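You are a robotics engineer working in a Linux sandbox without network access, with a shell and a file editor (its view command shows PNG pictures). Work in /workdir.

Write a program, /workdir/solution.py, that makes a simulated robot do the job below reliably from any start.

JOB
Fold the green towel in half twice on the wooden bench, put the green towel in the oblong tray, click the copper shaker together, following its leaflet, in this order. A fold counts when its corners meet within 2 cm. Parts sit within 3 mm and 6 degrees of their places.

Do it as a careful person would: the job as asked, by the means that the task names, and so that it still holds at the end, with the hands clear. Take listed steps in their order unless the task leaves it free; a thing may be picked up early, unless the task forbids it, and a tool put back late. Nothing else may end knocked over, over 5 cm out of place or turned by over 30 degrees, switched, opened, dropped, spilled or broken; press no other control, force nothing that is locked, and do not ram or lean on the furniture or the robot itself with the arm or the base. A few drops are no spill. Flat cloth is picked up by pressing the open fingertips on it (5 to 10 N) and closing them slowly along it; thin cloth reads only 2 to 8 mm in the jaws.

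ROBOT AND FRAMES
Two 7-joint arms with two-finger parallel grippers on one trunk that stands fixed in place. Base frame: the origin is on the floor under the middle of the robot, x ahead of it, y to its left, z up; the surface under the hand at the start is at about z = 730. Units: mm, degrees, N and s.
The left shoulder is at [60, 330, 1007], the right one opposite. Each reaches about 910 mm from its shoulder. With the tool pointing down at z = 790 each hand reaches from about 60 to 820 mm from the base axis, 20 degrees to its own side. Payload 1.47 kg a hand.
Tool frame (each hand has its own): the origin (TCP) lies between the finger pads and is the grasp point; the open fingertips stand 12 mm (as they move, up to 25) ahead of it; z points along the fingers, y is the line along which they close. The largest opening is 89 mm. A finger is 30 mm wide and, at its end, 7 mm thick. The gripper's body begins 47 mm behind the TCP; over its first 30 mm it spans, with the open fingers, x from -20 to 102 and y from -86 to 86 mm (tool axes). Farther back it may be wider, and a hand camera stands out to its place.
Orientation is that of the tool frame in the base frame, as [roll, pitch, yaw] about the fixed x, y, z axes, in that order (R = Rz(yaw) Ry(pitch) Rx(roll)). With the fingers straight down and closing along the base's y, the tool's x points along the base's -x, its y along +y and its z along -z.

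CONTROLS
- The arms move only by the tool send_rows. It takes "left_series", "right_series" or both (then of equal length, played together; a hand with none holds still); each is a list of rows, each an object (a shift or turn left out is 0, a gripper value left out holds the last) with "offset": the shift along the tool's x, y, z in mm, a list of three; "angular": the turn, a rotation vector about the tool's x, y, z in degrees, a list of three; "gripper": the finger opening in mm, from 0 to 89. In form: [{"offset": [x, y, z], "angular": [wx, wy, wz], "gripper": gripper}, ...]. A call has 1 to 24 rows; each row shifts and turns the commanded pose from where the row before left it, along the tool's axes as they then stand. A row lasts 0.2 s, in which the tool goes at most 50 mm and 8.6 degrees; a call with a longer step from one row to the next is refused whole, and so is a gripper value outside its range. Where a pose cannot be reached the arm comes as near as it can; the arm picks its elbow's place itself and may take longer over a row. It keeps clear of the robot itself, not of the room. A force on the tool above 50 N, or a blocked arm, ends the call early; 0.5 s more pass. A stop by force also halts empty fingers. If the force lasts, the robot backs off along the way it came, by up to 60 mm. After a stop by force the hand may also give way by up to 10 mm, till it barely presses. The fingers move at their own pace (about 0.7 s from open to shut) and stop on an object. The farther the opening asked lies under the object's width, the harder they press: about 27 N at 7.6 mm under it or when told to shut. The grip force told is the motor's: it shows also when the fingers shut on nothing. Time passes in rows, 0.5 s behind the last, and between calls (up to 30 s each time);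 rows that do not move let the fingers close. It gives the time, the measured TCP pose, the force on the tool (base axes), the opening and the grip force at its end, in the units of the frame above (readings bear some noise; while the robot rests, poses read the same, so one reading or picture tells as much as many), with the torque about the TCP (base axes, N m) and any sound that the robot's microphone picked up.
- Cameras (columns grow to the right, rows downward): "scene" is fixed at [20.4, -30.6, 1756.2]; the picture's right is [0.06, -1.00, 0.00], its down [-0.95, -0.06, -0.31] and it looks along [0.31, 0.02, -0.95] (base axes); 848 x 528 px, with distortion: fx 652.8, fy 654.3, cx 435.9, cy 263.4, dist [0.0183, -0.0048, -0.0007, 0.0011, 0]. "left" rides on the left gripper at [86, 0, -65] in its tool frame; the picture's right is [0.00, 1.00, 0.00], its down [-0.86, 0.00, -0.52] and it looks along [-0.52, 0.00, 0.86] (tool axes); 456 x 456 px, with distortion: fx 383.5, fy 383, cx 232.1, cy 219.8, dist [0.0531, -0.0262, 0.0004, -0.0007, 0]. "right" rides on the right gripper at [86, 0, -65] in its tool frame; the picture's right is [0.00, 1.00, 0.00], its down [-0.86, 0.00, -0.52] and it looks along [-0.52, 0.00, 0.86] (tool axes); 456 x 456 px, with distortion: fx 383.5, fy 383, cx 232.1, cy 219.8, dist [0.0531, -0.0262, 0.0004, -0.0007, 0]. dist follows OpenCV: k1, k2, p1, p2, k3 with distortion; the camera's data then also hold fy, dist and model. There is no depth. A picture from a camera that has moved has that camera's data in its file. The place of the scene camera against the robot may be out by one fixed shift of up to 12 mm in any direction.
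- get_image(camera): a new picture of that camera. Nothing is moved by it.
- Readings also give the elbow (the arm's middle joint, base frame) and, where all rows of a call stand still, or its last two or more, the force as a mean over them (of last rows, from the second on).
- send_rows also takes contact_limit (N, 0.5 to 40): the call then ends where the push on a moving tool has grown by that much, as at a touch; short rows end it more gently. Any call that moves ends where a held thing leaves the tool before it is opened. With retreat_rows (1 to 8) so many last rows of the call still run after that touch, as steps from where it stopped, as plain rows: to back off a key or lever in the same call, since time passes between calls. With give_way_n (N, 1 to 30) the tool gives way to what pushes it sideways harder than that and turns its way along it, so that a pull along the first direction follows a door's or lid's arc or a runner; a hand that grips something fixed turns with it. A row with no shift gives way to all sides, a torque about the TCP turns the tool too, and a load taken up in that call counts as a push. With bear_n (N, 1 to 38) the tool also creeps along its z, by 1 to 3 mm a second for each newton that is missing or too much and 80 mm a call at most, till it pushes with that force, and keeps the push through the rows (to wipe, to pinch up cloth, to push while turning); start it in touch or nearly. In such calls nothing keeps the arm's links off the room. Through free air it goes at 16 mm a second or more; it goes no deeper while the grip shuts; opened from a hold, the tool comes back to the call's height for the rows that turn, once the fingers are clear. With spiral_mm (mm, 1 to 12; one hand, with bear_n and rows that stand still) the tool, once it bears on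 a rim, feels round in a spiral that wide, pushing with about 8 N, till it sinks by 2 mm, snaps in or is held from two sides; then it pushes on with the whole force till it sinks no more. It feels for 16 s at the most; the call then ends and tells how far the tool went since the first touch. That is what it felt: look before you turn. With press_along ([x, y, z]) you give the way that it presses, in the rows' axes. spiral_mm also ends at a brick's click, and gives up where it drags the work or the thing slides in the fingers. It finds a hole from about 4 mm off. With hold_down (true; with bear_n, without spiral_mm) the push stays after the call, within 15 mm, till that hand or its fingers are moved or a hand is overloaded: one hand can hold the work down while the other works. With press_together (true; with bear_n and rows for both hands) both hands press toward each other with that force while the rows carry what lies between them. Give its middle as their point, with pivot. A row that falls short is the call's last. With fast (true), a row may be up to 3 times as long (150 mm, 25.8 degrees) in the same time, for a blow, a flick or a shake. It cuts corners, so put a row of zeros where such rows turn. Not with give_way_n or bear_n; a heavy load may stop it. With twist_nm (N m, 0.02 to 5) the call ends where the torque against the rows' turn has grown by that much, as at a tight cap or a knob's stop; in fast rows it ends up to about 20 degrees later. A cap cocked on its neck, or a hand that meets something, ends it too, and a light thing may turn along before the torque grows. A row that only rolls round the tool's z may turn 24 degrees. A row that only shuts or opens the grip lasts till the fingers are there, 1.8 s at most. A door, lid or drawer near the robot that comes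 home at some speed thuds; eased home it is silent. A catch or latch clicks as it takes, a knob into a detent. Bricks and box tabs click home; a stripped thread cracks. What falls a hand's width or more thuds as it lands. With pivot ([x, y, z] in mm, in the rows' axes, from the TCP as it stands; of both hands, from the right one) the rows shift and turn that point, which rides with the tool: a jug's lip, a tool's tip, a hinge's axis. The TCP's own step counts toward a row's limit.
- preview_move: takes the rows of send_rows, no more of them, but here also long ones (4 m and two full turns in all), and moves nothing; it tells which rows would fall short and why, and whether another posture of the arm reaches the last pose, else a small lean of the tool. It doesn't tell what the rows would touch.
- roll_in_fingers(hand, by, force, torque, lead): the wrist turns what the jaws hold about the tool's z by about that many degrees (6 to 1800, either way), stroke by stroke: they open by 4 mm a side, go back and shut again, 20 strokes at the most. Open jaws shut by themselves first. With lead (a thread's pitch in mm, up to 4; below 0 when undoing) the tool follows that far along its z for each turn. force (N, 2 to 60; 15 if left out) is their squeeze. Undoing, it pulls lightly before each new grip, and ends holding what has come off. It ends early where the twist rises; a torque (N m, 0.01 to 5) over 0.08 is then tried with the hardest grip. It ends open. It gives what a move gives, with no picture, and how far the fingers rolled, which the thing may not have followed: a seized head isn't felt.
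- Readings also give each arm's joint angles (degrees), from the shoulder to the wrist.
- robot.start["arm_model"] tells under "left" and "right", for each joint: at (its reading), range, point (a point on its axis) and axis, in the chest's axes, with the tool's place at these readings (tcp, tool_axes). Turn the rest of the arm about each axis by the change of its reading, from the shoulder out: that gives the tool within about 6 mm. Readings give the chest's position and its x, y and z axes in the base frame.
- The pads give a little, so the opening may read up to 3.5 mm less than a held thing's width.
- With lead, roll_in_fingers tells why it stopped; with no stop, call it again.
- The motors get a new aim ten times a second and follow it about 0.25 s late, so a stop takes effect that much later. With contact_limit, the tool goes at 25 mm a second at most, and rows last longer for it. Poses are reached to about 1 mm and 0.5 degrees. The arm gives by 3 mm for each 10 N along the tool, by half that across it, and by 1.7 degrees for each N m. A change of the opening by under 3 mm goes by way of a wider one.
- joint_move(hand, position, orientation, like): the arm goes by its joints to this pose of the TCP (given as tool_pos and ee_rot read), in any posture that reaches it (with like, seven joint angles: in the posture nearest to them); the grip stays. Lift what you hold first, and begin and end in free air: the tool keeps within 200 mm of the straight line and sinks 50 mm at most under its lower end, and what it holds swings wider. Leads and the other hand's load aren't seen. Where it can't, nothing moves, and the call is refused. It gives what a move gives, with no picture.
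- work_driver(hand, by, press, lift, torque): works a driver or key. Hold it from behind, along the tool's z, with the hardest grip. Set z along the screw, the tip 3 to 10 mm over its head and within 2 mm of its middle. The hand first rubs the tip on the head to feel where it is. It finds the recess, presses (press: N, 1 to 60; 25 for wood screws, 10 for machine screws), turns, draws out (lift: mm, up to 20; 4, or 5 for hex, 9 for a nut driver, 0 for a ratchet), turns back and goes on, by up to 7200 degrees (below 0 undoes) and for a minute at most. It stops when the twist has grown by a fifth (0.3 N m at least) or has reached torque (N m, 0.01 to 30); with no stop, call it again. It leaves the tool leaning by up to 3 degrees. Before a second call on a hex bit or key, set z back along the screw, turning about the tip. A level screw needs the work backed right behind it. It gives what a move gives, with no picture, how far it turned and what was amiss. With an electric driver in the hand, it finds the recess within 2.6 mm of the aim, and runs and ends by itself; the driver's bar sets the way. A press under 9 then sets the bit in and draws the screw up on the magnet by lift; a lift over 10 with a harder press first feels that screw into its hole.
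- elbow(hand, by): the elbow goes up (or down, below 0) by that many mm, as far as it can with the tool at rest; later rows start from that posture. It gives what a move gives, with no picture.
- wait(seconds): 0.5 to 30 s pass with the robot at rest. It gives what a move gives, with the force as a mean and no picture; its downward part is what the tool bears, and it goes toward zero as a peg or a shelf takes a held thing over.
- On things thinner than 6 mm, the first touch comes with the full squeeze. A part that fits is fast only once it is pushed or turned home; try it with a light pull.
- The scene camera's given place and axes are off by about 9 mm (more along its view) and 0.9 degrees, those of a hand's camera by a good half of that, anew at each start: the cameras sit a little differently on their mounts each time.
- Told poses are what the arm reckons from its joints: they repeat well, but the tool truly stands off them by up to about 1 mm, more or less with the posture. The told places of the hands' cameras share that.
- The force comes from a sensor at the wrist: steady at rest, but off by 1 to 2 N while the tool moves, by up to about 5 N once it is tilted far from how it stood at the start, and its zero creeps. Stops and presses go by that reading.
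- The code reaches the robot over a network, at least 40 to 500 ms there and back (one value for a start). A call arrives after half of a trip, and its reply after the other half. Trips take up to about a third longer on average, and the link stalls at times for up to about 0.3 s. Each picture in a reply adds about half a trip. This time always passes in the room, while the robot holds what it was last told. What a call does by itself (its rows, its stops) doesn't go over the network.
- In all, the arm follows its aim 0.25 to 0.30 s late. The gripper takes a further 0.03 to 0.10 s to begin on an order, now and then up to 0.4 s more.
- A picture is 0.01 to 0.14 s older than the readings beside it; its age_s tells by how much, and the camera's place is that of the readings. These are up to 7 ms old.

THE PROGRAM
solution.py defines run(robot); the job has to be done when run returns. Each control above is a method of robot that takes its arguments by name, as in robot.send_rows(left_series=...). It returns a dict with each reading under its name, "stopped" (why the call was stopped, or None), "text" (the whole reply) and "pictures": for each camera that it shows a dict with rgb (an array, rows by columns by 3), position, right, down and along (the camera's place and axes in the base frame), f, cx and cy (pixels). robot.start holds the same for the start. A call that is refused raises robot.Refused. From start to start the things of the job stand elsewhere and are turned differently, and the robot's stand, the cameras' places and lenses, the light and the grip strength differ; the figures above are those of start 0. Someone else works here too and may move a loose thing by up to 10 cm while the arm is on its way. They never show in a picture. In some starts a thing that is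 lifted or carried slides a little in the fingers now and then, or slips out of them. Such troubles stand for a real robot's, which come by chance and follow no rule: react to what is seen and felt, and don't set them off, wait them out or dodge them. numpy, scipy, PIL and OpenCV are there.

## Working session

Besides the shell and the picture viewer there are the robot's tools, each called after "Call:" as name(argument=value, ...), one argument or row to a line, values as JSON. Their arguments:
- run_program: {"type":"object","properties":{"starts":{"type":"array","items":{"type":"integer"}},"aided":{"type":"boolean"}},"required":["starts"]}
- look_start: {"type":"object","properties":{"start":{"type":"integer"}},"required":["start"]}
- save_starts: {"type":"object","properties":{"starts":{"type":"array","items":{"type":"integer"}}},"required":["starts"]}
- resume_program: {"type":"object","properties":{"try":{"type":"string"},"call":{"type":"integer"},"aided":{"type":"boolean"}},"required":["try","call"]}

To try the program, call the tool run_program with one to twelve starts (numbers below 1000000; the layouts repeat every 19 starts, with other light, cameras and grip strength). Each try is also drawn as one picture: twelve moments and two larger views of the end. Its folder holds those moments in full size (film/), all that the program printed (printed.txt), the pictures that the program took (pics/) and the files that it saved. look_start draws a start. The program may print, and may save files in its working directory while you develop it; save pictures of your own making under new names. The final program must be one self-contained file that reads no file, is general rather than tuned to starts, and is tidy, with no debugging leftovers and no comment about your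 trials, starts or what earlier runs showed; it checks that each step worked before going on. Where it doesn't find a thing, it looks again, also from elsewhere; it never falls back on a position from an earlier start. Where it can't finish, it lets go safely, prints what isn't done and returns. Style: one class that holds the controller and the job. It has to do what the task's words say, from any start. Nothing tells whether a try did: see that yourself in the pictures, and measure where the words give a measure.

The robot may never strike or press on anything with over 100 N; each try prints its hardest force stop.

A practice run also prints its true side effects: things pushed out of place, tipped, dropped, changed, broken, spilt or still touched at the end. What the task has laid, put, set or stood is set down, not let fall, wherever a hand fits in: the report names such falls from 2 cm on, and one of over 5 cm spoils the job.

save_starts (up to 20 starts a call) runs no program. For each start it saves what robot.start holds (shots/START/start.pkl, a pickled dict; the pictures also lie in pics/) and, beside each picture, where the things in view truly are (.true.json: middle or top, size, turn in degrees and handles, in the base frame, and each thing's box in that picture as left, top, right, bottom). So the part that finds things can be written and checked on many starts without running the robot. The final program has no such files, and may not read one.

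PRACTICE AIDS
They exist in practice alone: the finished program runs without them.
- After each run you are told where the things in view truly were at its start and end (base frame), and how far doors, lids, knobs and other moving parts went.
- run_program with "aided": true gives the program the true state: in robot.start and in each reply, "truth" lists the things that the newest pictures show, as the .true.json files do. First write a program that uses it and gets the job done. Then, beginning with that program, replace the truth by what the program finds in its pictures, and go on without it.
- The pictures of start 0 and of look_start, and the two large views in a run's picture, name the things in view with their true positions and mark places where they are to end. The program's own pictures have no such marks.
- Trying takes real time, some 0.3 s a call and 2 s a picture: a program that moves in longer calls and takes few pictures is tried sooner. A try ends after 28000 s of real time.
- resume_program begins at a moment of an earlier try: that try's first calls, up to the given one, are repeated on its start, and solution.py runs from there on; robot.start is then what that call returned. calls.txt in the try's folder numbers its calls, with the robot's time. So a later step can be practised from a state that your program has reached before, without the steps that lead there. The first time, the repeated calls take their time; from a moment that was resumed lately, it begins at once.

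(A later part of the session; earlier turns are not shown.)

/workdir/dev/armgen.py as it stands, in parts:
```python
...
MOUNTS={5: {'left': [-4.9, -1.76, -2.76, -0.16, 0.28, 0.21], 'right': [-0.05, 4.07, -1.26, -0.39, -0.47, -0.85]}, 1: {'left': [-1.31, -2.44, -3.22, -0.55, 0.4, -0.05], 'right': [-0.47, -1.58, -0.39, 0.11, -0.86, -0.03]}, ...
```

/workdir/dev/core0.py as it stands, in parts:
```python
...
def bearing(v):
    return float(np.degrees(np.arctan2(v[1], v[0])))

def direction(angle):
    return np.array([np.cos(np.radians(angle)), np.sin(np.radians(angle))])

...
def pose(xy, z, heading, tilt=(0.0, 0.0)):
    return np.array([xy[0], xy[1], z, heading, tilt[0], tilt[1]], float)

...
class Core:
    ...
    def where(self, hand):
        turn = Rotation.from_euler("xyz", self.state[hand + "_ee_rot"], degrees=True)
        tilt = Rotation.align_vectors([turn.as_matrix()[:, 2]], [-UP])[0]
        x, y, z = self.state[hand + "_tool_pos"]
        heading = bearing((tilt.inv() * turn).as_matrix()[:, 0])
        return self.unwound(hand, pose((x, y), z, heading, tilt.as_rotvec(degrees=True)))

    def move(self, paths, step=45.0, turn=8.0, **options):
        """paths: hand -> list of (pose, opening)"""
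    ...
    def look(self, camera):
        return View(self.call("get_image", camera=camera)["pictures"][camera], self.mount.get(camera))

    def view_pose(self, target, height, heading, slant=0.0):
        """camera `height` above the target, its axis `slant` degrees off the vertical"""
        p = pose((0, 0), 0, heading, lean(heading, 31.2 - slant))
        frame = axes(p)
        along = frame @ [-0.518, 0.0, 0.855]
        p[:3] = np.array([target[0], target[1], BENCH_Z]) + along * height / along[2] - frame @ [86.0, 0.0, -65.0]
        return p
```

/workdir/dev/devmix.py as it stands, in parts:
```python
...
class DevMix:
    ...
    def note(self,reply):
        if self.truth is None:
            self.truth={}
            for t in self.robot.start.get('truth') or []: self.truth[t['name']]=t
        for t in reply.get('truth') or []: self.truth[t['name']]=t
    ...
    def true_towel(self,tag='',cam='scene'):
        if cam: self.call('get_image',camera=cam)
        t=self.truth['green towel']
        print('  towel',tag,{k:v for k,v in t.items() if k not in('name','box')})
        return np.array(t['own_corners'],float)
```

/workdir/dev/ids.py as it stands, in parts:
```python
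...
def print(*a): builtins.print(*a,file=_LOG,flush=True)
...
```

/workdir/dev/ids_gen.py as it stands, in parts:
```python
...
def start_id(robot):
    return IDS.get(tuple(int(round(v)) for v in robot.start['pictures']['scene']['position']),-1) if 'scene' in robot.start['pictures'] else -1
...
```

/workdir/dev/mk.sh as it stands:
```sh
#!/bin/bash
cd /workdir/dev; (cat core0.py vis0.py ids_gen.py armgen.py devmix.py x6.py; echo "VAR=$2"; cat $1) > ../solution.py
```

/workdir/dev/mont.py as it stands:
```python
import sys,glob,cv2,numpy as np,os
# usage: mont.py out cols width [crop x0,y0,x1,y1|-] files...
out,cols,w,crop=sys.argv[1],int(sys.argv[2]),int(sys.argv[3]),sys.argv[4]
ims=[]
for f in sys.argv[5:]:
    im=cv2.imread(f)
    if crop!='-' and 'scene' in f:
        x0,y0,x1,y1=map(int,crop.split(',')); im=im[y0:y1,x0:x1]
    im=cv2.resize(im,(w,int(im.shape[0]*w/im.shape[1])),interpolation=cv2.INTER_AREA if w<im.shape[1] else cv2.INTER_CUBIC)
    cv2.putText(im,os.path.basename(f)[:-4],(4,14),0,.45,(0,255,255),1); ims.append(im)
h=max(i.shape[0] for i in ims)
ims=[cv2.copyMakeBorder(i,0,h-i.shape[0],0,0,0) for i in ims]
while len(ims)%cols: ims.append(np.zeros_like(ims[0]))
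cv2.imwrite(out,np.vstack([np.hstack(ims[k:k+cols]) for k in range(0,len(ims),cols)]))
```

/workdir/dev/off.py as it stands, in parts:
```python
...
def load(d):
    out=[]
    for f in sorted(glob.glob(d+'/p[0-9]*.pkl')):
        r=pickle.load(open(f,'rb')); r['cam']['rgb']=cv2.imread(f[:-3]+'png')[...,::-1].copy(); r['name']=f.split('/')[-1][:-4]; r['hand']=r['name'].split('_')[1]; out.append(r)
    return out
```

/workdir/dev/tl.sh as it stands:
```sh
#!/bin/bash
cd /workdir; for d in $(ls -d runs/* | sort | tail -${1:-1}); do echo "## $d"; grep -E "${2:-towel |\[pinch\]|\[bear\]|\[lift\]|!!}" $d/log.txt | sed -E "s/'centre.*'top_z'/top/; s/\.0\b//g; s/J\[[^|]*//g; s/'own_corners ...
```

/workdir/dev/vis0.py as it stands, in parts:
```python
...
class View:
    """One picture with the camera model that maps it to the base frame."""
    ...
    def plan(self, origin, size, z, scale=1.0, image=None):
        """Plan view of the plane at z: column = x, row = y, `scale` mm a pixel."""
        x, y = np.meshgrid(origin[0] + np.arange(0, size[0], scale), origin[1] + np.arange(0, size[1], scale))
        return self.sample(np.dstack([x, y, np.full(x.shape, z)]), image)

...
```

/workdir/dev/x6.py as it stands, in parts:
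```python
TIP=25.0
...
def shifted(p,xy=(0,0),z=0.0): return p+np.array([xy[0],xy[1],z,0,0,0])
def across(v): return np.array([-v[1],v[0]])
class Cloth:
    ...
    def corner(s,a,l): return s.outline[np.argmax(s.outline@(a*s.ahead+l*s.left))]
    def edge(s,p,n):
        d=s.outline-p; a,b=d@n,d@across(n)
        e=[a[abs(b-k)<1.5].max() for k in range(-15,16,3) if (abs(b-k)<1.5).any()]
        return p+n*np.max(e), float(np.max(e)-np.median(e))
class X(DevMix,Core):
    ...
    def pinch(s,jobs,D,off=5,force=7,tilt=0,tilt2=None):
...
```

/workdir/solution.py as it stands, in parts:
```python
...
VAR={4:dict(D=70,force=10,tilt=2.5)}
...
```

```bash
cd /workdir/dev; cat > e9.py <<'E'
def run(robot):
    t0=time.time()
    s=X(robot); s.note({}); k=start_id(robot); s.mount={h:np.array(m) for h,m in MOUNTS[k].items()}
    V=dict(D=62,inset=40,tilt=2,off=6,force=12,flip=False)
    V.update(VAR.get(k,{})); print(k,V)
    h='left'; T=np.array(s.truth['green towel']['centre'][:2])
    c=Cloth(s.look(h),T,736); C=s.true_towel('FOLD2',None)
    n=c.left; hd=bearing(c.ahead); K=c.corner(-1,1)
    def press(xy,g,f,tag):
        s.tag='go'; s.move({h:[(pose(xy,800,hd),g),(pose(xy,770,hd),g),(pose(xy,763,hd),g)]},step=30)
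        s.tag='bear'; s.move({h:[(s.where(h),g)]*6},bear_n=f); s.true_towel('pressing',None)
    def up(tag):
        s.tag='go'; s.move({h:[(shifted(s.where(h),z=45),None)]}); s.true_towel(tag,None)
    press(K+c.ahead*12-n*14,8,8,''); up('corner pressed')
    press(K+c.ahead*42-n*14,8,8,''); up('crease pressed')
    press(c.middle,70,5,''); w=s.where(h)
    s.tag='bear'; s.move({h:[(shifted(w,-n*40),70)]},step=8,bear_n=5); s.true_towel('dragged',None)
    w=s.where(h); w[3]+=30
    s.move({h:[(w,70)]},turn=4,bear_n=5); up('turned')
    print(time.time()-t0)
    s.move({h:[(s.view_pose(T-[0,40],300,20,5),89)]}); c=Cloth(s.look(h),T,736); n=c.left
    tr=s.truth['tray']; M=np.array(tr['top'][:2]); u=direction(tr['yaw']+90)
    e,sl=c.edge(c.corner(-1,1)+c.ahead*V['inset'],n)
    s.pinch({h:(e,n,bearing(c.ahead))},V['D'],V['off'],V['force'],V['tilt'])
    s.true_towel('pinched3',h)
    w=s.where(h); s.tag='lift'
    s.move({h:[(shifted(w,-n*5,60),0),(shifted(w,-n*40,140),0),(shifted(w,-n*90,215),0)]},step=22)
    s.true_towel('lifted',None)
    hd=bearing(u)+90
    M=M-across(u)*(75-V['inset'])
    s.tag='carry'; s.move({h:[(pose(M+u*125,w[2]+215,hd),0)]},step=22,turn=6)
    s.true_towel('carried')
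    s.tag='lay'; z0=734+TIP
    s.move({h:[(pose(M+u*120,z0+175,hd),0),(pose(M+u*70,z0+140,hd),0),(pose(M+u*10,z0+90,hd),0),(pose(M-u*30,z0+45,hd),0),(pose(M-u*(105-V['D']),z0+6,hd),0)]},step=15)
    s.true_towel('down',h)
    w=s.where(h)
    s.move({h:[(shifted(w,-u*30),64)]},step=5)
    s.true_towel('open',None)
    s.move({h:[(shifted(w,-u*30,40),64)]},step=8)
    s.move({h:[(s.view_pose(M,300,hd,5),89)]}); s.true_towel('TRAY',h); print(s.truth['tray'],time.time()-t0)
E
./mk.sh e9.py "{4:dict(inset=60,force=18,D=56,tilt=1.5)}"
```

```text
(no output)
```

Call:
resume_program(
  try="008_start1",
  call=53,
  aided=true,
)

```text
start 1: the program ran to its end; ended at 150 s after 28 calls; force stops 0; side effects: none; picture: runs/015_start1/film.png
truly, at the start (base frame, mm): green towel middle [537.0, 39.0, 731.0], its own corners [[690.0, 255.0, 731.0], [390.0, 253.0, 731.0], [390.0, -170.0, 731.0], [690.0, -166.0, 732.0]], 100% lying open; wooden bench top [649.0, -251.0, 730.0], turned 90.0 degrees; tray top [541.0, 354.0, 734.0], turned -89.0 degrees; shaker boot middle [499.0, -354.0, 739.0], turned -81.0 degrees; shaker tin middle [654.0, -279.0, 774.0], turned 81.0 degrees; strainer middle [495.0, -266.0, 737.0], turned -4.0 degrees; shaker dome middle [405.0, -267.0, 751.0], turned -80.0 degrees; shaker cap middle [381.0, -362.0, 739.0], turned -176.0 degrees; blue box inner wall middle [528.0, -451.0, 731.0], turned to 0.0 degrees (shut 90.0, open 0.0); blue box wall top middle [528.0, -478.0, 731.0], turned to -0.0 degrees (shut 90.0, open 0.0); blue box front wall middle [528.0, -505.0, 731.0], turned to -0.0 degrees (shut 90.0, open 0.0); blue box right front ear middle [413.0, -504.0, 731.0], turned to -0.0 degrees (shut 90.0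, open 0.0); brandy middle [712.0, -429.0, 739.0], turned -90.0 degrees; blue box left front ear middle [644.0, -504.0, 731.0], turned to -0.0 degrees (shut 90.0, open 0.0); oblong tray middle [541.0, 354.0, 740.0], turned -89.0 degrees; curacao middle [712.0, -534.0, 739.0], turned -90.0 degrees
truly, at the end (base frame, mm): green towel middle [568.0, 375.0, 743.0], its own corners [[475.0, 316.0, 744.0], [477.0, 325.0, 735.0], [468.0, 307.0, 747.0], [466.0, 314.0, 742.0]], 25% lying open; tray top [544.0, 375.0, 734.0], turned -95.0 degrees; shaker boot middle [499.0, -354.0, 739.0], turned -81.0 degrees; shaker tin middle [654.0, -279.0, 774.0], turned 81.0 degrees; strainer middle [495.0, -266.0, 737.0], turned -4.0 degrees; shaker dome middle [405.0, -267.0, 751.0], turned -80.0 degrees; shaker cap middle [381.0, -362.0, 739.0], turned -176.0 degrees; oblong tray middle [544.0, 375.0, 740.0], turned -95.0 degrees; ring handle middle [505.0, 580.0, 760.0], turned 90.0 degrees; green shot cup middle [590.0, 580.0, 758.0], turned 90.0 degrees; yellow shot cup middle [670.0, 580.0, 758.0], turned 90.0 degrees; blue box right side middle [413.0, -616.0, 731.0], turned to 0.0 degrees (shut 90.0, open 0.0); blue shot cup middle [590.0, 655.0, 758.0], turned 90.0 degrees; cover ring middle [505.0, 655.0, 736.0], turned 90.0 degrees; blue box inner wall middle [528.0, -451.0, 731.0], turned to 0.0 degrees (shut 90.0, open 0.0); red shot cup middle [670.0, 655.0, 758.0], turned 90.0 degrees
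truly, parts that move: blue box inner wall turns from 90 (shut) to 0 (open) degrees: 0 at the start, 0 to 0 on the way, 0 at the end; blue box wall top turns from 90 (shut) to 0 (open) degrees: -0 at the start, -0 to -0 on the way, -0 at the end; blue box front wall turns from 90 (shut) to 0 (open) degrees: -0 at the start, -0 to -0 on the way, -0 at the end; blue box right front ear turns from 90 (shut) to 0 (open) degrees: -0 at the start, -0 to -0 on the way, -0 at the end; blue box left front ear turns from 90 (shut) to 0 (open) degrees: -0 at the start, -0 to -0 on the way, -0 at the end; blue box right side turns from 90 (shut) to 0 (open) degrees: 0 at the start, 0 to 0 on the way, 0 at the end
```

Call:
resume_program(
  try="008_start4",
  call=53,
  aided=true,
)

```text
start 4: the program ran to its end; ended at 149 s after 28 calls; force stops 0; side effects: none; picture: runs/016_start4/film.png
truly, at the start (base frame, mm): green towel middle [455.0, 29.0, 731.0], its own corners [[613.0, 244.0, 731.0], [312.0, 247.0, 731.0], [304.0, -176.0, 731.0], [604.0, -179.0, 732.0]], 100% lying open; wooden bench top [549.0, -251.0, 730.0], turned 90.0 degrees; shaker boot middle [462.0, -243.0, 739.0], turned 174.0 degrees; shaker tin middle [525.0, -385.0, 774.0], turned 73.0 degrees; strainer middle [342.0, -294.0, 737.0], turned 156.0 degrees; shaker dome middle [570.0, -266.0, 751.0], turned 119.0 degrees; shaker cap middle [361.0, -215.0, 739.0], turned -96.0 degrees; shaker leaflet middle [737.0, -161.0, 863.0], turned -89.0 degrees; blue box inner wall middle [428.0, -451.0, 731.0], turned to 0.0 degrees (shut 90.0, open 0.0); blue box wall top middle [428.0, -478.0, 731.0], turned to -0.0 degrees (shut 90.0, open 0.0); blue box front wall middle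 [428.0, -505.0, 731.0], turned to -0.0 degrees (shut 90.0, open 0.0); blue box left front ear middle [544.0, -504.0, 731.0], turned to -0.0 degrees (shut 90.0, open 0.0); brandy middle [612.0, -430.0, 739.0], turned -90.0 degrees; curacao middle [612.0, -535.0, 739.0], turned -90.0 degrees; blue box right front ear middle [313.0, -504.0, 731.0], turned to -0.0 degrees (shut 90.0, open 0.0); blue box middle [428.0, -616.0, 731.0], turned -180.0 degrees
truly, at the end (base frame, mm): green towel middle [447.0, 303.0, 749.0], its own corners [[374.0, 163.0, 745.0], [377.0, 168.0, 759.0], [344.0, 312.0, 735.0], [346.0, 344.0, 735.0]], 27% lying open; wooden bench top [549.0, -251.0, 730.0], turned 90.0 degrees; tray top [430.0, 376.0, 734.0], turned -95.0 degrees; shaker boot middle [462.0, -243.0, 739.0], turned 174.0 degrees; shaker tin middle [525.0, -385.0, 774.0], turned 73.0 degrees; strainer middle [342.0, -294.0, 737.0], turned 156.0 degrees; shaker dome middle [570.0, -266.0, 751.0], turned 119.0 degrees; shaker cap middle [361.0, -216.0, 739.0], turned -96.0 degrees; oblong tray middle [430.0, 376.0, 740.0], turned -95.0 degrees; ring handle middle [405.0, 580.0, 760.0], turned 90.0 degrees; blue box right front ear middle [313.0, -504.0, 731.0], turned to -0.0 degrees (shut 90.0, open 0.0); yellow shot cup middle [570.0, 580.0, 758.0], turned 90.0 degrees; blue box wall top middle [428.0, -478.0, 731.0], turned to -0.0 degrees (shut 90.0, open 0.0); blue box inner wall middle [428.0, -451.0, 731.0], turned to 0.0 degrees (shut 90.0, open 0.0); blue box front wall middle [428.0, -505.0, 731.0], turned to -0.0 degrees (shut 90.0, open 0.0); blue box right side middle [313.0, -616.0, 731.0], turned to 0.0 degrees (shut 90.0, open 0.0)
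truly, parts that move: blue box inner wall turns from 90 (shut) to 0 (open) degrees: 0 at the start, 0 to 0 on the way, 0 at the end; blue box wall top turns from 90 (shut) to 0 (open) degrees: -0 at the start, -0 to -0 on the way, -0 at the end; blue box front wall turns from 90 (shut) to 0 (open) degrees: -0 at the start, -0 to -0 on the way, -0 at the end; blue box left front ear turns from 90 (shut) to 0 (open) degrees: -0 at the start, -0 to -0 on the way, -0 at the end; blue box right front ear turns from 90 (shut) to 0 (open) degrees: -0 at the start, -0 to -0 on the way, -0 at the end; blue box right side turns from 90 (shut) to 0 (open) degrees: 0 at the start, 0 to 0 on the way, 0 at the end
```

```bash
cd /workdir; dev/tl.sh 2 "towel |\[pinch\]|\[bear\]|\[lift\]|!!|^[0-9]|tray"; python3 dev/mont.py my/a.png 5 360 - runs/015*/p*left.png runs/016*/p*left.png
```

```text
## runs/015_start1
1 {'D': 62,'inset': 40,'tilt': 2,'off': 6,'force': 12,'flip': False}
  towel FOLD2 {top: 750,: [[376,245,732],[384,246,731],[372,243,746],[372,252,743]],: 0.28}
#3 [bear]  t=103 l [385.7,240.9,759.1] [4,0,-1] F[-1.5,0.7,8.1] M[0.02,-0.03,0] w7.7 g0.1 
  towel pressing {top: 751,: [[377,244,731],[385,246,730],[372,245,733],[373,254,733]],: 0.28}
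  towel corner pressed {top: 751,: [[376,245,732],[384,246,731],[371,244,743],[372,254,740]],: 0.28}
#6 [bear]  t=107.2 l [414.9,242.8,759.2] [4,0,0] F[-1.5,0.3,8] M[0.01,0.05,-0.01] w7.7 g0.1 
  towel pressing {top: 751,: [[377,245,732],[385,245,730],[372,245,739],[373,255,734]],: 0.28}
  towel crease pressed {top: 751,: [[376,245,732],[384,246,731],[371,244,743],[372,254,740]],: 0.28}
#9 [bear]  t=112.1 l [451.6,159,752.5] [3,0,0] F[-0.4,0,2.5] M[0.05,0.01,0] w70.1 g0.4 
  towel pressing {top: 751,: [[376,245,732],[384,246,731],[371,244,743],[372,254,740]],: 0.28}
#10 [bear]  t=113.8 l [455.1,120,752] [4,0,0] F[-0.1,1.5,5.2] M[0.07,-0.02,0] w70.4 g1.6 
  towel dragged {top: 751,: [[380,206,732],[388,207,731],[374,205,743],[375,215,740]],: 0.28}
#11 [bear]  t=116.4 l [454.7,118.9,752.4] [33,0,0] F[-0.2,0,4.7] M[0.02,-0.02,-0.06] w70.1 g0.6 
  towel turned {top: 750,: [[347,158,732],[354,163,731],[343,154,743],[339,163,740]],: 0.29}
57.34628987312317
#17 [bear]  t=126.8 l [386,163.8,750.6] [32,-2,-1] F[-2.1,0.4,11.6] M[0.08,0.06,0] w69.6 g4.1 
#18 [pinch]  t=129.9 l [405.4,135.7,758.1] [33,-2,-1] F[-1.8,2.4,12.3] M[0,-0.01,-0.02] w6.4 g18.2 
  towel pinched3 {top: 767,: [[376,129,734],[383,124,731],[367,123,756],[373,123,746]],: 0.24}
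#20 [lift]  t=133.4 l [452,59.2,966.3] [32,-2,-1] F[0.1,-0.2,-0.2] M[0.02,0.01,-0.01] w6.1 g17.3 
  towel lifted {top: 972,: [[423,53,942],[430,47,939],[414,47,963],[420,47,954]],: 0.09}
  towel carried {top: 978,: [[652,301,951],[660,305,946],[651,292,972],[655,298,961]],: 0.09}
  towel down {top: 772,: [[486,316,744],[494,320,738],[484,307,764],[489,313,753]],: 0.23}
  towel open {top: 767,: [[475,315,744],[477,325,735],[468,307,746],[466,314,741]],: 0.25}
  towel TRAY {top: 768,: [[475,316,744],[477,325,735],[468,307,747],[466,314,742]],: 0.25}
{'name': 'tray','top': [544,375,734],'size': [194,259],'yaw': -95} 149.5561032295227
## runs/016_start4
4 {'D': 56,'inset': 60,'tilt': 1.5,'off': 6,'force': 18,'flip': False}
  towel FOLD2 {top: 758,: [[321,242,743],[317,242,731],[326,243,758],[346,252,736]],: 0.27}
#3 [bear]  t=102.7 l [332.5,235.6,759] [-6,0,0] F[-2.2,0.2,9.5] M[-0.03,-0.04,0] w7.5 g0.1 
  towel pressing {top: 757,: [[318,242,732],[319,241,731],[325,246,733],[356,250,731]],: 0.27}
  towel corner pressed {top: 757,: [[318,242,738],[318,242,731],[324,247,741],[355,251,731]],: 0.27}
#6 [bear]  t=107 l [360.6,232.8,759.9] [-6,0,0] F[-0.8,0.3,6.9] M[0.01,0.02,0.01] w7.5 g0.1 
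  towel pressing {top: 757,: [[319,242,738],[318,242,731],[324,247,737],[355,250,731]],: 0.27}
  towel crease pressed {top: 757,: [[318,242,738],[318,242,731],[323,247,740],[355,250,731]],: 0.27}
#9 [bear]  t=111.8 l [382.2,148.3,752.3] [-6,0,0] F[-1.1,0.1,3.4] M[0.06,0,0.04] w70.5 g0.9 
  towel pressing {top: 756,: [[319,242,738],[318,242,731],[324,247,740],[356,250,731]],: 0.27}
#10 [bear]  t=113.5 l [378.8,108.9,752.1] [-6,0,0] F[0.3,1.3,4.5] M[0.1,-0.05,0.01] w70.9 g1.4 
  towel dragged {top: 756,: [[316,204,738],[316,203,731],[321,208,740],[353,212,731]],: 0.27}
#11 [bear]  t=116 l [378.6,108.5,752.1] [24,0,0] F[0.1,-0.5,5.2] M[0.05,0.06,-0.02] w70.5 g1.5 
  towel turned {top: 756,: [[277,160,738],[277,159,731],[279,166,740],[305,185,731]],: 0.28}
50.437889099121094
#17 [bear]  t=126.4 l [337.1,175.1,751.3] [23,-2,-1] F[-4,1.8,17.7] M[0.12,0.1,-0.02] w64.4 g6.1 
#18 [pinch]  t=129.5 l [350.9,147.6,757.4] [23,-2,-1] F[-1.8,4.1,18.1] M[-0.07,-0.05,0.01] w6 g21.3 
  towel pinched3 {top: 764,: [[314,153,762],[301,157,733],[314,153,764],[333,156,760]],: 0.23}
#20 [lift]  t=133 l [384.4,65.1,964] [24,-2,-1] F[0,0.2,0.1] M[-0.05,-0.01,0.03] w5.6 g20.5 
  towel lifted {top: 966,: [[283,151,745],[280,147,731],[339,63,964],[367,72,965]],: 0.2}
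  towel carried {top: 974,: [[368,170,740],[368,176,753],[538,306,973],[535,339,962]],: 0.19}
  towel down {top: 784,: [[373,163,745],[377,168,759],[368,317,766],[362,356,753]],: 0.25}
  towel open {top: 786,: [[373,163,745],[377,168,759],[344,312,735],[346,343,735]],: 0.27}
  towel TRAY {top: 786,: [[374,163,745],[377,168,759],[344,312,735],[346,344,735]],: 0.27}
{'name': 'tray','top': [430,376,734],'size': [194,259],'yaw': -95} 132.92567825317383
```

View /workdir/my/a.png

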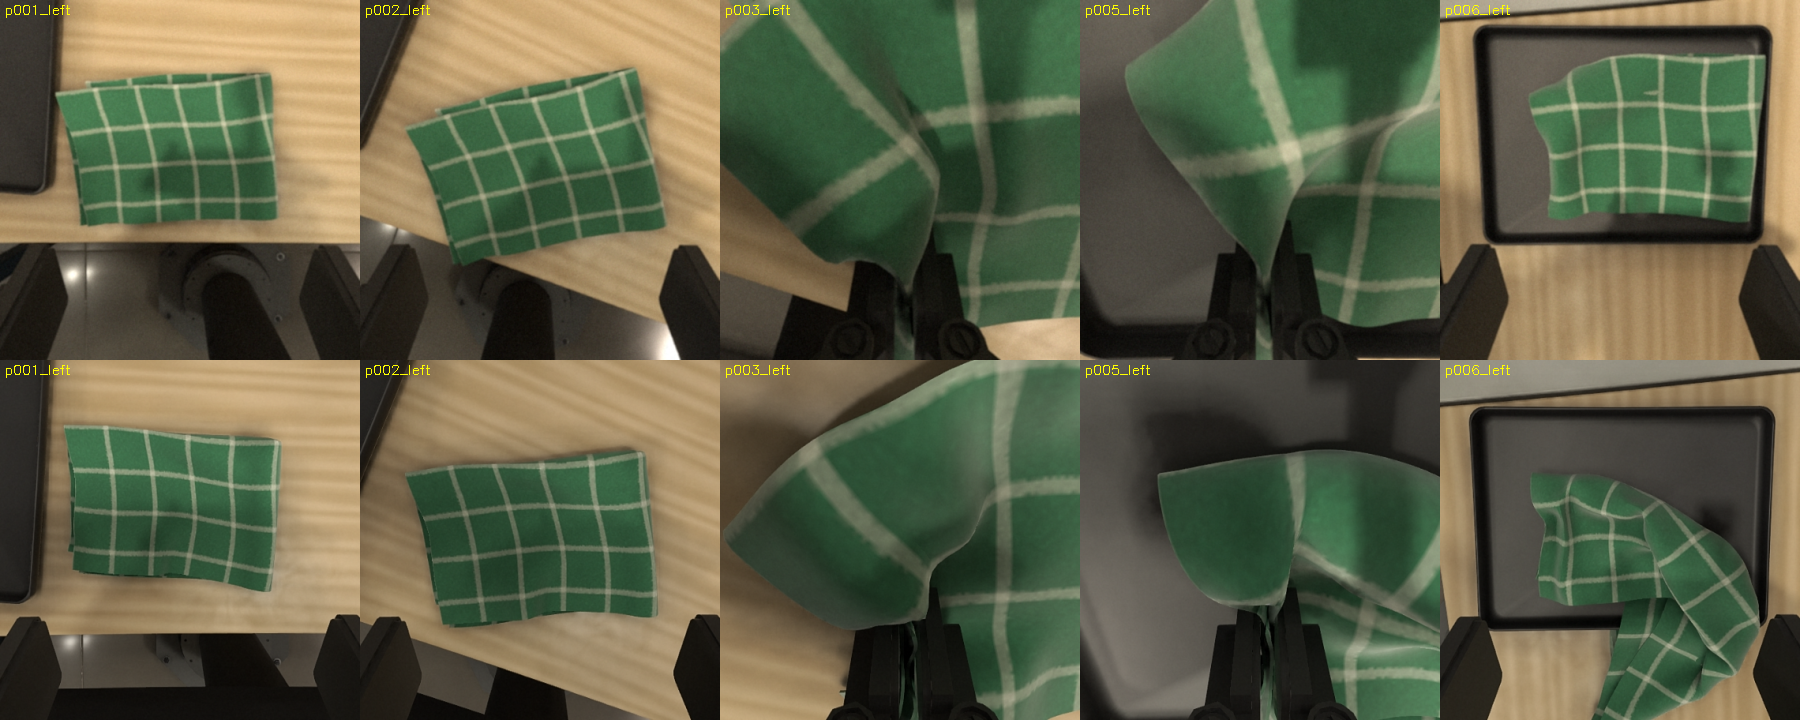

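```bash
cd /workdir/dev
cat > e10.py <<'E'
def run(robot):
    t0=time.time()
    s=X(robot); s.note({}); k=start_id(robot); s.mount={h:np.array(m) for h,m in MOUNTS[k].items()}
    V=dict(G=56,inset=60,flap=28,force=8)
    V.update(VAR.get(k,{})); print(k,V)
    h='left'; T=np.array(s.truth['green towel']['centre'][:2])
    c=Cloth(s.look(h),T,736); C=s.true_towel('FOLD2',None)
    n=c.left; G=V['G']
    tr=s.truth['tray']; M=np.array(tr['top'][:2]); u=direction(tr['yaw']+90)
    e,sl=c.edge(c.corner(-1,1)+c.ahead*V['inset'],n)
    P=pose(e-n*(V['flap']+G/2),762,bearing(c.ahead))
    s.move({h:[(shifted(P,z=60),G),(shifted(P,z=12),G),(P,G)]},step=35)
    s.tag='bear'; s.move({h:[(s.where(h),G)]*9},bear_n=V['force'])
    w=s.where(h)
    s.tag='pinch'; s.move({h:[(shifted(w,-n*G*f/2),G*(1-f)) for f in list(np.linspace(0,1,13)[1:])+[1,1]]},bear_n=V['force'])
    s.true_towel('pinched3',h)
    w=s.where(h); s.tag='lift'; L=211-G-V['flap']
    s.move({h:[(shifted(w,-n*5,.35*L),0),(shifted(w,-n*.25*L,.8*L),0),(shifted(w,-n*.5*L,L+55),0)]},step=22)
    s.true_towel('lifted',h)
    hd=bearing(u)+90
    M=M-across(u)*(75-V['inset'])
    s.tag='carry'; s.move({h:[(pose(M+u*110,w[2]+L+55,hd),0)]},step=22,turn=6)
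    s.true_towel('carried')
    s.tag='lay'; z0=734+TIP; E=M+u*(105-L)
    s.move({h:[(pose(E+u*L*a,z0+6+L*b,hd),0) for a,b in ((.95,1.1),(.7,.9),(.35,.6),(.12,.3),(0,0))]},step=15)
    s.true_towel('down',h)
    s.tag='bear'; s.move({h:[(s.where(h),0)]*6},bear_n=4)
    w=s.where(h)
    s.move({h:[(shifted(w,-u*G*f/2),G*f) for f in list(np.linspace(0,1,11)[1:])]},bear_n=4)
    s.true_towel('open',None)
    s.tag='up'; s.move({h:[(shifted(s.where(h),z=40),G)]},step=15)
    s.move({h:[(s.view_pose(M,300,hd,5),89)]}); s.true_towel('TRAY',h); print(s.truth['tray'],time.time()-t0)
E
./mk.sh e10.py "{4:dict(inset=75,G=70,force=10)}"
```

```text
(no output)
```

Call:
resume_program(
  try="008_start1",
  call=53,
  aided=true,
)

```text
start 1: the program ran to its end; ended at 127 s after 16 calls; force stops 0; side effects: none; picture: runs/017_start1/film.png
truly, at the start (base frame, mm): green towel middle [537.0, 39.0, 731.0], its own corners [[690.0, 255.0, 731.0], [390.0, 253.0, 731.0], [390.0, -170.0, 731.0], [690.0, -166.0, 732.0]], 100% lying open; wooden bench top [649.0, -251.0, 730.0], turned 90.0 degrees; tray top [541.0, 354.0, 734.0], turned -89.0 degrees; shaker boot middle [499.0, -354.0, 739.0], turned -81.0 degrees; shaker tin middle [654.0, -279.0, 774.0], turned 81.0 degrees; strainer middle [495.0, -266.0, 737.0], turned -4.0 degrees; shaker dome middle [405.0, -267.0, 751.0], turned -80.0 degrees; shaker cap middle [381.0, -362.0, 739.0], turned -176.0 degrees; blue box inner wall middle [528.0, -451.0, 731.0], turned to 0.0 degrees (shut 90.0, open 0.0); blue box wall top middle [528.0, -478.0, 731.0], turned to -0.0 degrees (shut 90.0, open 0.0); blue box front wall middle [528.0, -505.0, 731.0], turned to -0.0 degrees (shut 90.0, open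 0.0); blue box right front ear middle [413.0, -504.0, 731.0], turned to -0.0 degrees (shut 90.0, open 0.0); brandy middle [712.0, -429.0, 739.0], turned -90.0 degrees; blue box left front ear middle [644.0, -504.0, 731.0], turned to -0.0 degrees (shut 90.0, open 0.0); oblong tray middle [541.0, 354.0, 740.0], turned -89.0 degrees; curacao middle [712.0, -534.0, 739.0], turned -90.0 degrees
truly, at the end (base frame, mm): green towel middle [562.0, 296.0, 748.0], its own corners [[436.0, 212.0, 740.0], [444.0, 203.0, 737.0], [501.0, 293.0, 735.0], [578.0, 353.0, 735.0]], 26% lying open; tray top [544.0, 375.0, 734.0], turned -95.0 degrees; shaker boot middle [499.0, -354.0, 739.0], turned -81.0 degrees; shaker tin middle [654.0, -279.0, 774.0], turned 81.0 degrees; strainer middle [495.0, -266.0, 737.0], turned -4.0 degrees; shaker dome middle [405.0, -267.0, 751.0], turned -80.0 degrees; shaker cap middle [381.0, -362.0, 739.0], turned -176.0 degrees; oblong tray middle [544.0, 375.0, 740.0], turned -95.0 degrees; ring handle middle [505.0, 580.0, 760.0], turned 90.0 degrees; green shot cup middle [590.0, 580.0, 758.0], turned 90.0 degrees; yellow shot cup middle [670.0, 580.0, 758.0], turned 90.0 degrees; blue shot cup middle [590.0, 655.0, 758.0], turned 90.0 degrees; blue box right side middle [413.0, -616.0, 731.0], turned to 0.0 degrees (shut 90.0, open 0.0); cover ring middle [505.0, 655.0, 736.0], turned 90.0 degrees; red shot cup middle [670.0, 655.0, 758.0], turned 90.0 degrees; blue box inner wall middle [528.0, -451.0, 731.0], turned to 0.0 degrees (shut 90.0, open 0.0)
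truly, parts that move: blue box inner wall turns from 90 (shut) to 0 (open) degrees: 0 at the start, 0 to 0 on the way, 0 at the end; blue box wall top turns from 90 (shut) to 0 (open) degrees: -0 at the start, -0 to -0 on the way, -0 at the end; blue box front wall turns from 90 (shut) to 0 (open) degrees: -0 at the start, -0 to -0 on the way, -0 at the end; blue box right front ear turns from 90 (shut) to 0 (open) degrees: -0 at the start, -0 to -0 on the way, -0 at the end; blue box left front ear turns from 90 (shut) to 0 (open) degrees: -0 at the start, -0 to -0 on the way, -0 at the end; blue box right side turns from 90 (shut) to 0 (open) degrees: 0 at the start, 0 to 0 on the way, 0 at the end
```

Call:
resume_program(
  try="008_start4",
  call=53,
  aided=true,
)

```text
start 4: the program ran to its end; ended at 127 s after 16 calls; force stops 0; side effects: none; picture: runs/018_start4/film.png
truly, at the start (base frame, mm): green towel middle [455.0, 29.0, 731.0], its own corners [[613.0, 244.0, 731.0], [312.0, 247.0, 731.0], [304.0, -176.0, 731.0], [604.0, -179.0, 732.0]], 100% lying open; wooden bench top [549.0, -251.0, 730.0], turned 90.0 degrees; shaker boot middle [462.0, -243.0, 739.0], turned 174.0 degrees; shaker tin middle [525.0, -385.0, 774.0], turned 73.0 degrees; strainer middle [342.0, -294.0, 737.0], turned 156.0 degrees; shaker dome middle [570.0, -266.0, 751.0], turned 119.0 degrees; shaker cap middle [361.0, -215.0, 739.0], turned -96.0 degrees; shaker leaflet middle [737.0, -161.0, 863.0], turned -89.0 degrees; blue box inner wall middle [428.0, -451.0, 731.0], turned to 0.0 degrees (shut 90.0, open 0.0); blue box wall top middle [428.0, -478.0, 731.0], turned to -0.0 degrees (shut 90.0, open 0.0); blue box front wall middle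 [428.0, -505.0, 731.0], turned to -0.0 degrees (shut 90.0, open 0.0); blue box left front ear middle [544.0, -504.0, 731.0], turned to -0.0 degrees (shut 90.0, open 0.0); brandy middle [612.0, -430.0, 739.0], turned -90.0 degrees; curacao middle [612.0, -535.0, 739.0], turned -90.0 degrees; blue box right front ear middle [313.0, -504.0, 731.0], turned to -0.0 degrees (shut 90.0, open 0.0); blue box middle [428.0, -616.0, 731.0], turned -180.0 degrees
truly, at the end (base frame, mm): green towel middle [454.0, 375.0, 746.0], its own corners [[401.0, 304.0, 735.0], [413.0, 308.0, 735.0], [368.0, 308.0, 735.0], [413.0, 330.0, 735.0]], 22% lying open; wooden bench top [549.0, -251.0, 730.0], turned 90.0 degrees; tray top [430.0, 376.0, 734.0], turned -95.0 degrees; shaker boot middle [462.0, -243.0, 739.0], turned 174.0 degrees; shaker tin middle [525.0, -385.0, 774.0], turned 73.0 degrees; strainer middle [342.0, -294.0, 737.0], turned 156.0 degrees; shaker dome middle [570.0, -266.0, 751.0], turned 119.0 degrees; shaker cap middle [361.0, -216.0, 739.0], turned -96.0 degrees; oblong tray middle [430.0, 376.0, 740.0], turned -95.0 degrees; ring handle middle [405.0, 580.0, 760.0], turned 90.0 degrees; blue box right front ear middle [313.0, -504.0, 731.0], turned to -0.0 degrees (shut 90.0, open 0.0); yellow shot cup middle [570.0, 580.0, 758.0], turned 90.0 degrees; blue box wall top middle [428.0, -478.0, 731.0], turned to -0.0 degrees (shut 90.0, open 0.0); blue box inner wall middle [428.0, -451.0, 731.0], turned to 0.0 degrees (shut 90.0, open 0.0); blue box front wall middle [428.0, -505.0, 731.0], turned to -0.0 degrees (shut 90.0, open 0.0); blue box right side middle [313.0, -616.0, 731.0], turned to 0.0 degrees (shut 90.0, open 0.0)
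truly, parts that move: blue box inner wall turns from 90 (shut) to 0 (open) degrees: 0 at the start, 0 to 0 on the way, 0 at the end; blue box wall top turns from 90 (shut) to 0 (open) degrees: -0 at the start, -0 to -0 on the way, -0 at the end; blue box front wall turns from 90 (shut) to 0 (open) degrees: -0 at the start, -0 to -0 on the way, -0 at the end; blue box left front ear turns from 90 (shut) to 0 (open) degrees: -0 at the start, -0 to -0 on the way, -0 at the end; blue box right front ear turns from 90 (shut) to 0 (open) degrees: -0 at the start, -0 to -0 on the way, -0 at the end; blue box right side turns from 90 (shut) to 0 (open) degrees: 0 at the start, 0 to 0 on the way, 0 at the end
```

```bash
cd /workdir; dev/tl.sh 2 "towel |\[pinch\]|\[bear\]|\[lift\]|!!|^[0-9]|tray"; python3 dev/mont.py my/a.png 5 360 - runs/017*/p*left.png runs/018*/p*left.png
```

```text
## runs/017_start1
1 {'G': 56,'inset': 60,'flap': 28,'force': 8}
  towel FOLD2 {top: 750,: [[376,245,732],[384,246,731],[372,243,746],[372,252,743]],: 0.28}
#3 [bear]  t=103.4 l [436,205.6,755.7] [4,0,0] F[-1.8,0.8,7.9] M[0.18,0.06,0.03] w56.3 g1.9 
#4 [pinch]  t=107 l [438.6,178.9,759.6] [4,0,0] F[0.1,1.6,6.8] M[0.12,0.02,-0.01] w10.4 g26.3 
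  towel pinched3 {top: 762,: [[384,205,732],[392,204,731],[381,201,749],[381,212,745]],: 0.25}
#6 [lift]  t=110 l [441.3,115.5,937.8] [3,0,0] F[-0.1,0,-0.1] M[-0.01,0,0] w10.4 g25.2 
  towel lifted {top: 929,: [[393,215,753],[390,217,731],[379,111,891],[382,218,761]],: 0.21}
  towel carried {top: 930,: [[436,214,741],[444,206,738],[640,286,902],[578,354,735]],: 0.22}
  towel down {top: 780,: [[436,212,740],[444,203,737],[502,298,743],[578,353,735]],: 0.24}
#12 [bear]  t=121 l [520.2,361.5,764.5] [85,0,0] F[0.2,0.3,3.2] M[0.01,-0.05,0] w10.4 g25.8 
#13 [bear]  t=123.8 l [492.5,364.4,759.5] [85,0,0] F[0.6,-0.1,1.1] M[0.02,0,0] w56.3 g1 
  towel open {top: 778,: [[436,212,739],[444,203,737],[501,293,735],[578,353,735]],: 0.26}
  towel TRAY {top: 780,: [[436,212,740],[444,203,737],[501,293,735],[578,353,735]],: 0.26}
{'name': 'tray','top': [544,375,734],'size': [194,259],'yaw': -95} 102.14665007591248
## runs/018_start4
4 {'G': 70,'inset': 75,'flap': 28,'force': 10}
  towel FOLD2 {top: 758,: [[321,242,743],[317,242,731],[326,243,758],[346,252,736]],: 0.27}
#3 [bear]  t=103.1 l [391.5,190,751.8] [-5,0,-1] F[-1.2,1.2,10.3] M[0.21,0.01,-0.01] w71.2 g3.7 
#4 [pinch]  t=106.6 l [388.9,155.9,758.8] [-6,0,-1] F[0.6,2.4,9.1] M[0.09,0.01,0] w7.2 g10.4 
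  towel pinched3 {top: 768,: [[323,205,740],[320,202,731],[334,201,758],[350,207,736]],: 0.22}
#6 [lift]  t=109.7 l [381.4,99.7,922.8] [-6,0,0] F[-0.1,0.1,-0.2] M[0,0,0.01] w7.2 g10.4 
  towel lifted {top: 926,: [[308,124,868],[305,106,858],[316,138,883],[334,120,859]],: 0.09}
  towel carried {top: 928,: [[521,291,871],[538,290,861],[502,301,881],[525,319,858]],: 0.08}
  towel down {top: 785,: [[401,307,743],[411,310,735],[370,324,739],[415,331,735]],: 0.19}
#12 [bear]  t=121 l [423.3,376.7,768.6] [85,0,-1] F[0.8,-0.7,3.9] M[0.02,-0.04,0.01] w6.4 g9.3 
#13 [bear]  t=123.7 l [388.2,379.9,763.4] [85,0,0] F[0.5,-0.2,0.8] M[0.01,-0.02,0.02] w69.9 g0.3 
  towel open {top: 781,: [[401,304,737],[411,310,735],[368,307,736],[413,330,735]],: 0.21}
  towel TRAY {top: 777,: [[401,304,735],[413,308,735],[368,308,735],[413,330,735]],: 0.22}
{'name': 'tray','top': [430,376,734],'size': [194,259],'yaw': -95} 114.10685157775879
```

View /workdir/my/a.png

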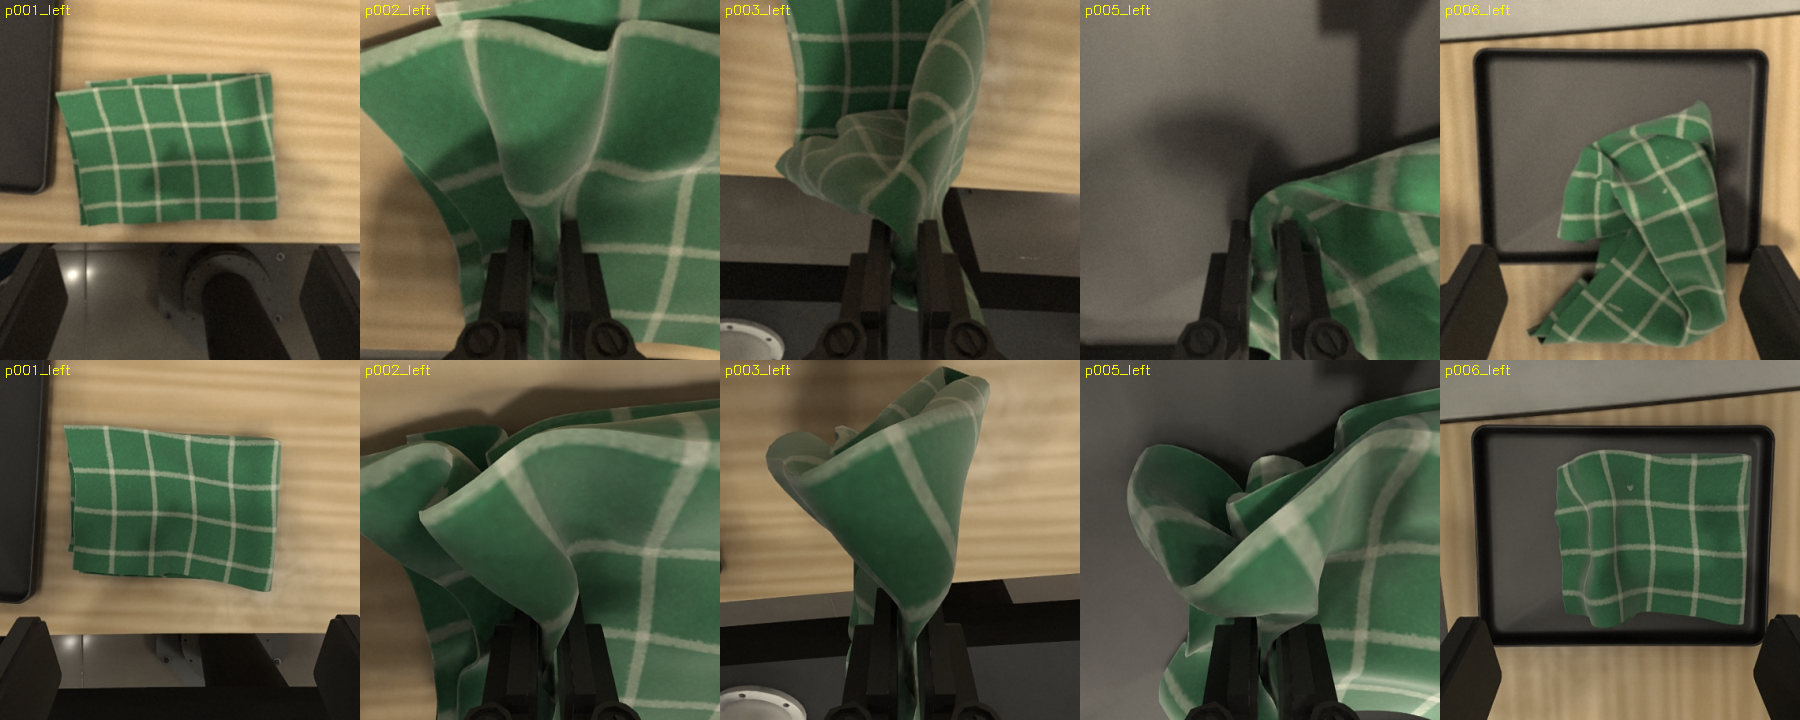

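```bash
cd /workdir; python3 - <<'E'
import json,glob
for k in range(19):
    f=glob.glob(f'shots/{k}/pics/*scene.true.json')+glob.glob(f'shots/{k}/*scene.true.json')
    t=json.load(open(f[0])); t=t if isinstance(t,list) else t['things']
    d={x['name']:x for x in t}
    b=d.get('wooden bench',{}).get('top'); c=d['green towel']['own_corners'] if 'green towel' in d else None
    print(k,b and b[0]-290,c and (c[1][:2],c[2][:2]),d.get('tray',{}).get('top'),d.get('tray',{}).get('yaw'))
E
ls runs/006_start*/film | head -20
```

```text
0 209.0 ([262.0, 247.0], [254.0, -176.0]) [375.0, 375.0, 734.0] -90.0
1 359.0 ([390.0, 253.0], [390.0, -170.0]) [541.0, 354.0, 734.0] -89.0
2 309.0 ([362.0, 247.0], [354.0, -176.0]) None None
3 409.0 ([473.0, 163.0], [466.0, -259.0]) [644.0, 276.0, 734.0] -91.0
4 259.0 ([312.0, 247.0], [304.0, -176.0]) None None
5 309.0 ([370.0, 252.0], [370.0, -171.0]) [504.0, 363.0, 734.0] -89.0
6 209.0 ([279.0, 256.0], [270.0, -167.0]) [390.0, 373.0, 734.0] -92.0
7 309.0 ([393.0, 355.0], [356.0, -66.0]) None None
8 409.0 ([462.0, 147.0], [454.0, -276.0]) None None
9 359.0 ([397.0, 305.0], [378.0, -117.0]) [559.0, 409.0, 734.0] -90.0
10 259.0 ([307.0, 310.0], [302.0, -111.0]) [432.0, 408.0, 734.0] -91.0
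11 259.0 ([312.0, 297.0], [304.0, -126.0]) [468.0, 415.0, 734.0] -89.0
12 409.0 ([483.0, 182.0], [481.0, -240.0]) None None
13 409.0 ([470.0, 207.0], [457.0, -215.0]) [557.0, 325.0, 734.0] -92.0
14 259.0 ([316.0, 311.0], [305.0, -112.0]) [491.0, 415.0, 734.0] -89.0
15 359.0 ([443.0, 256.0], [434.0, -167.0]) [575.0, 367.0, 734.0] -90.0
16 309.0 ([362.0, 347.0], [354.0, -76.0]) None None
17 409.0 ([421.0, 170.0], [422.0, -253.0]) [625.0, 328.0, 734.0] -89.0
18 359.0 ([409.0, 295.0], [385.0, -127.0]) [513.0, 420.0, 734.0] -86.0
runs/006_start0/film:
00_0s.png
01_6s.png
02_16s.png
03_24s.png
04_30s.png
05_39s.png
06_52s.png
07_60s.png
08_66s.png
09_71s.png
10_82s.png
11_83s.png

runs/006_start10/film:
00_0s.png
01_6s.png
02_9s.png
03_22s.png
04_28s.png
```

```bash
cd /workdir; python3 -c "
import cv2
im=cv2.imread('runs/006_start0/film.png'); print(im.shape); h=im.shape[0]; cv2.imwrite('my/a.png',im[int(h*0.35):])"
```

```text
(1000, 1280, 3)
```

View /workdir/my/a.png

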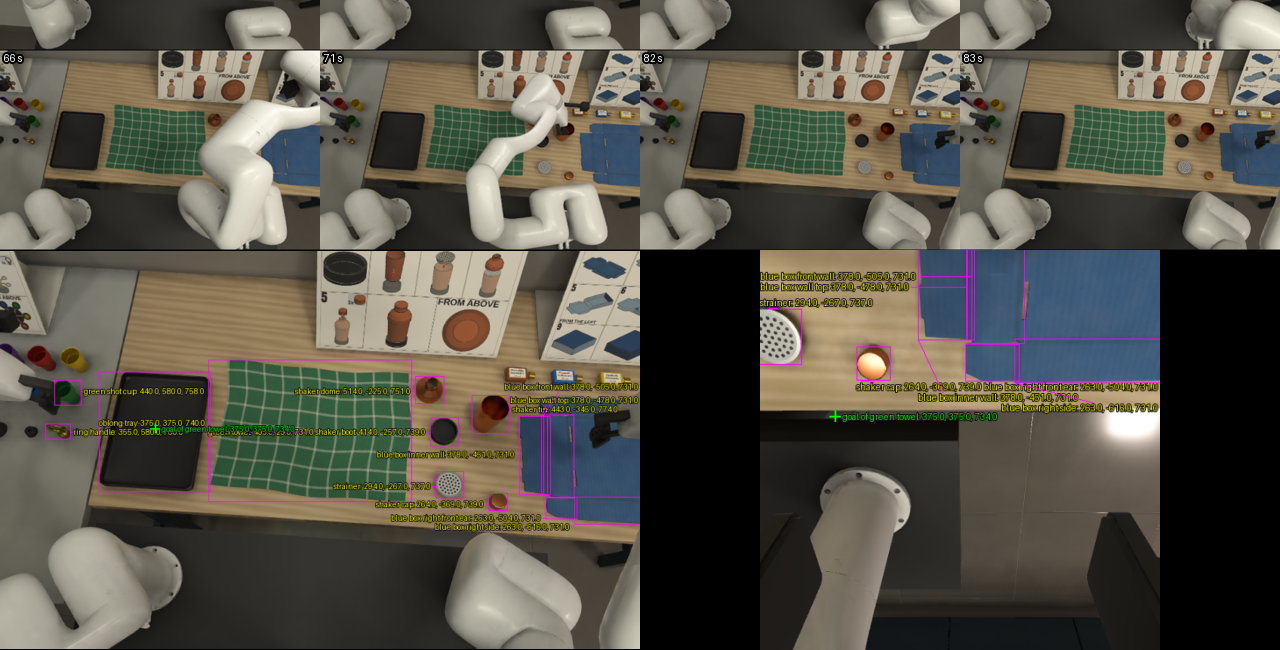

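```bash
cd /workdir; cat dev/core0.py dev/vis0.py > dev/lib0.py; python3 - <<'E'
import sys; sys.path.insert(0,'dev')
from lib0 import *; from off import load
R=load('runs/006_start0')
ims=[]
for r in R[:8]:
    v=View(r['cam']); print(r['name'],r['tag'],v.position.round())
    p=v.plan((-100,-300),(450,700),738)
    for x in (100,150,200): cv2.line(p,(x+100,0),(x+100,700),(255,0,0),1)
    ims.append((255*(p/255.)**.6).astype(np.uint8))
cv2.imwrite('my/a.png',cv2.resize(np.hstack([ims[i] for i in (0,1,2,5)])[...,::-1],None,fx=.8,fy=.8))
E
```

```text
p001_scene park [  20.  -31. 1756.]
p002_left cal [ 404.   29. 1110.]
p003_left cal [ 375. -124. 1060.]
p004_left cal [ 342.   84. 1209.]
p005_left cal [ 549.   78. 1058.]
p006_left cal [ 404.   29. 1109.]
p007_left survey [ 405.  358. 1179.]
p008_right cal [ 405.   28. 1112.]
```

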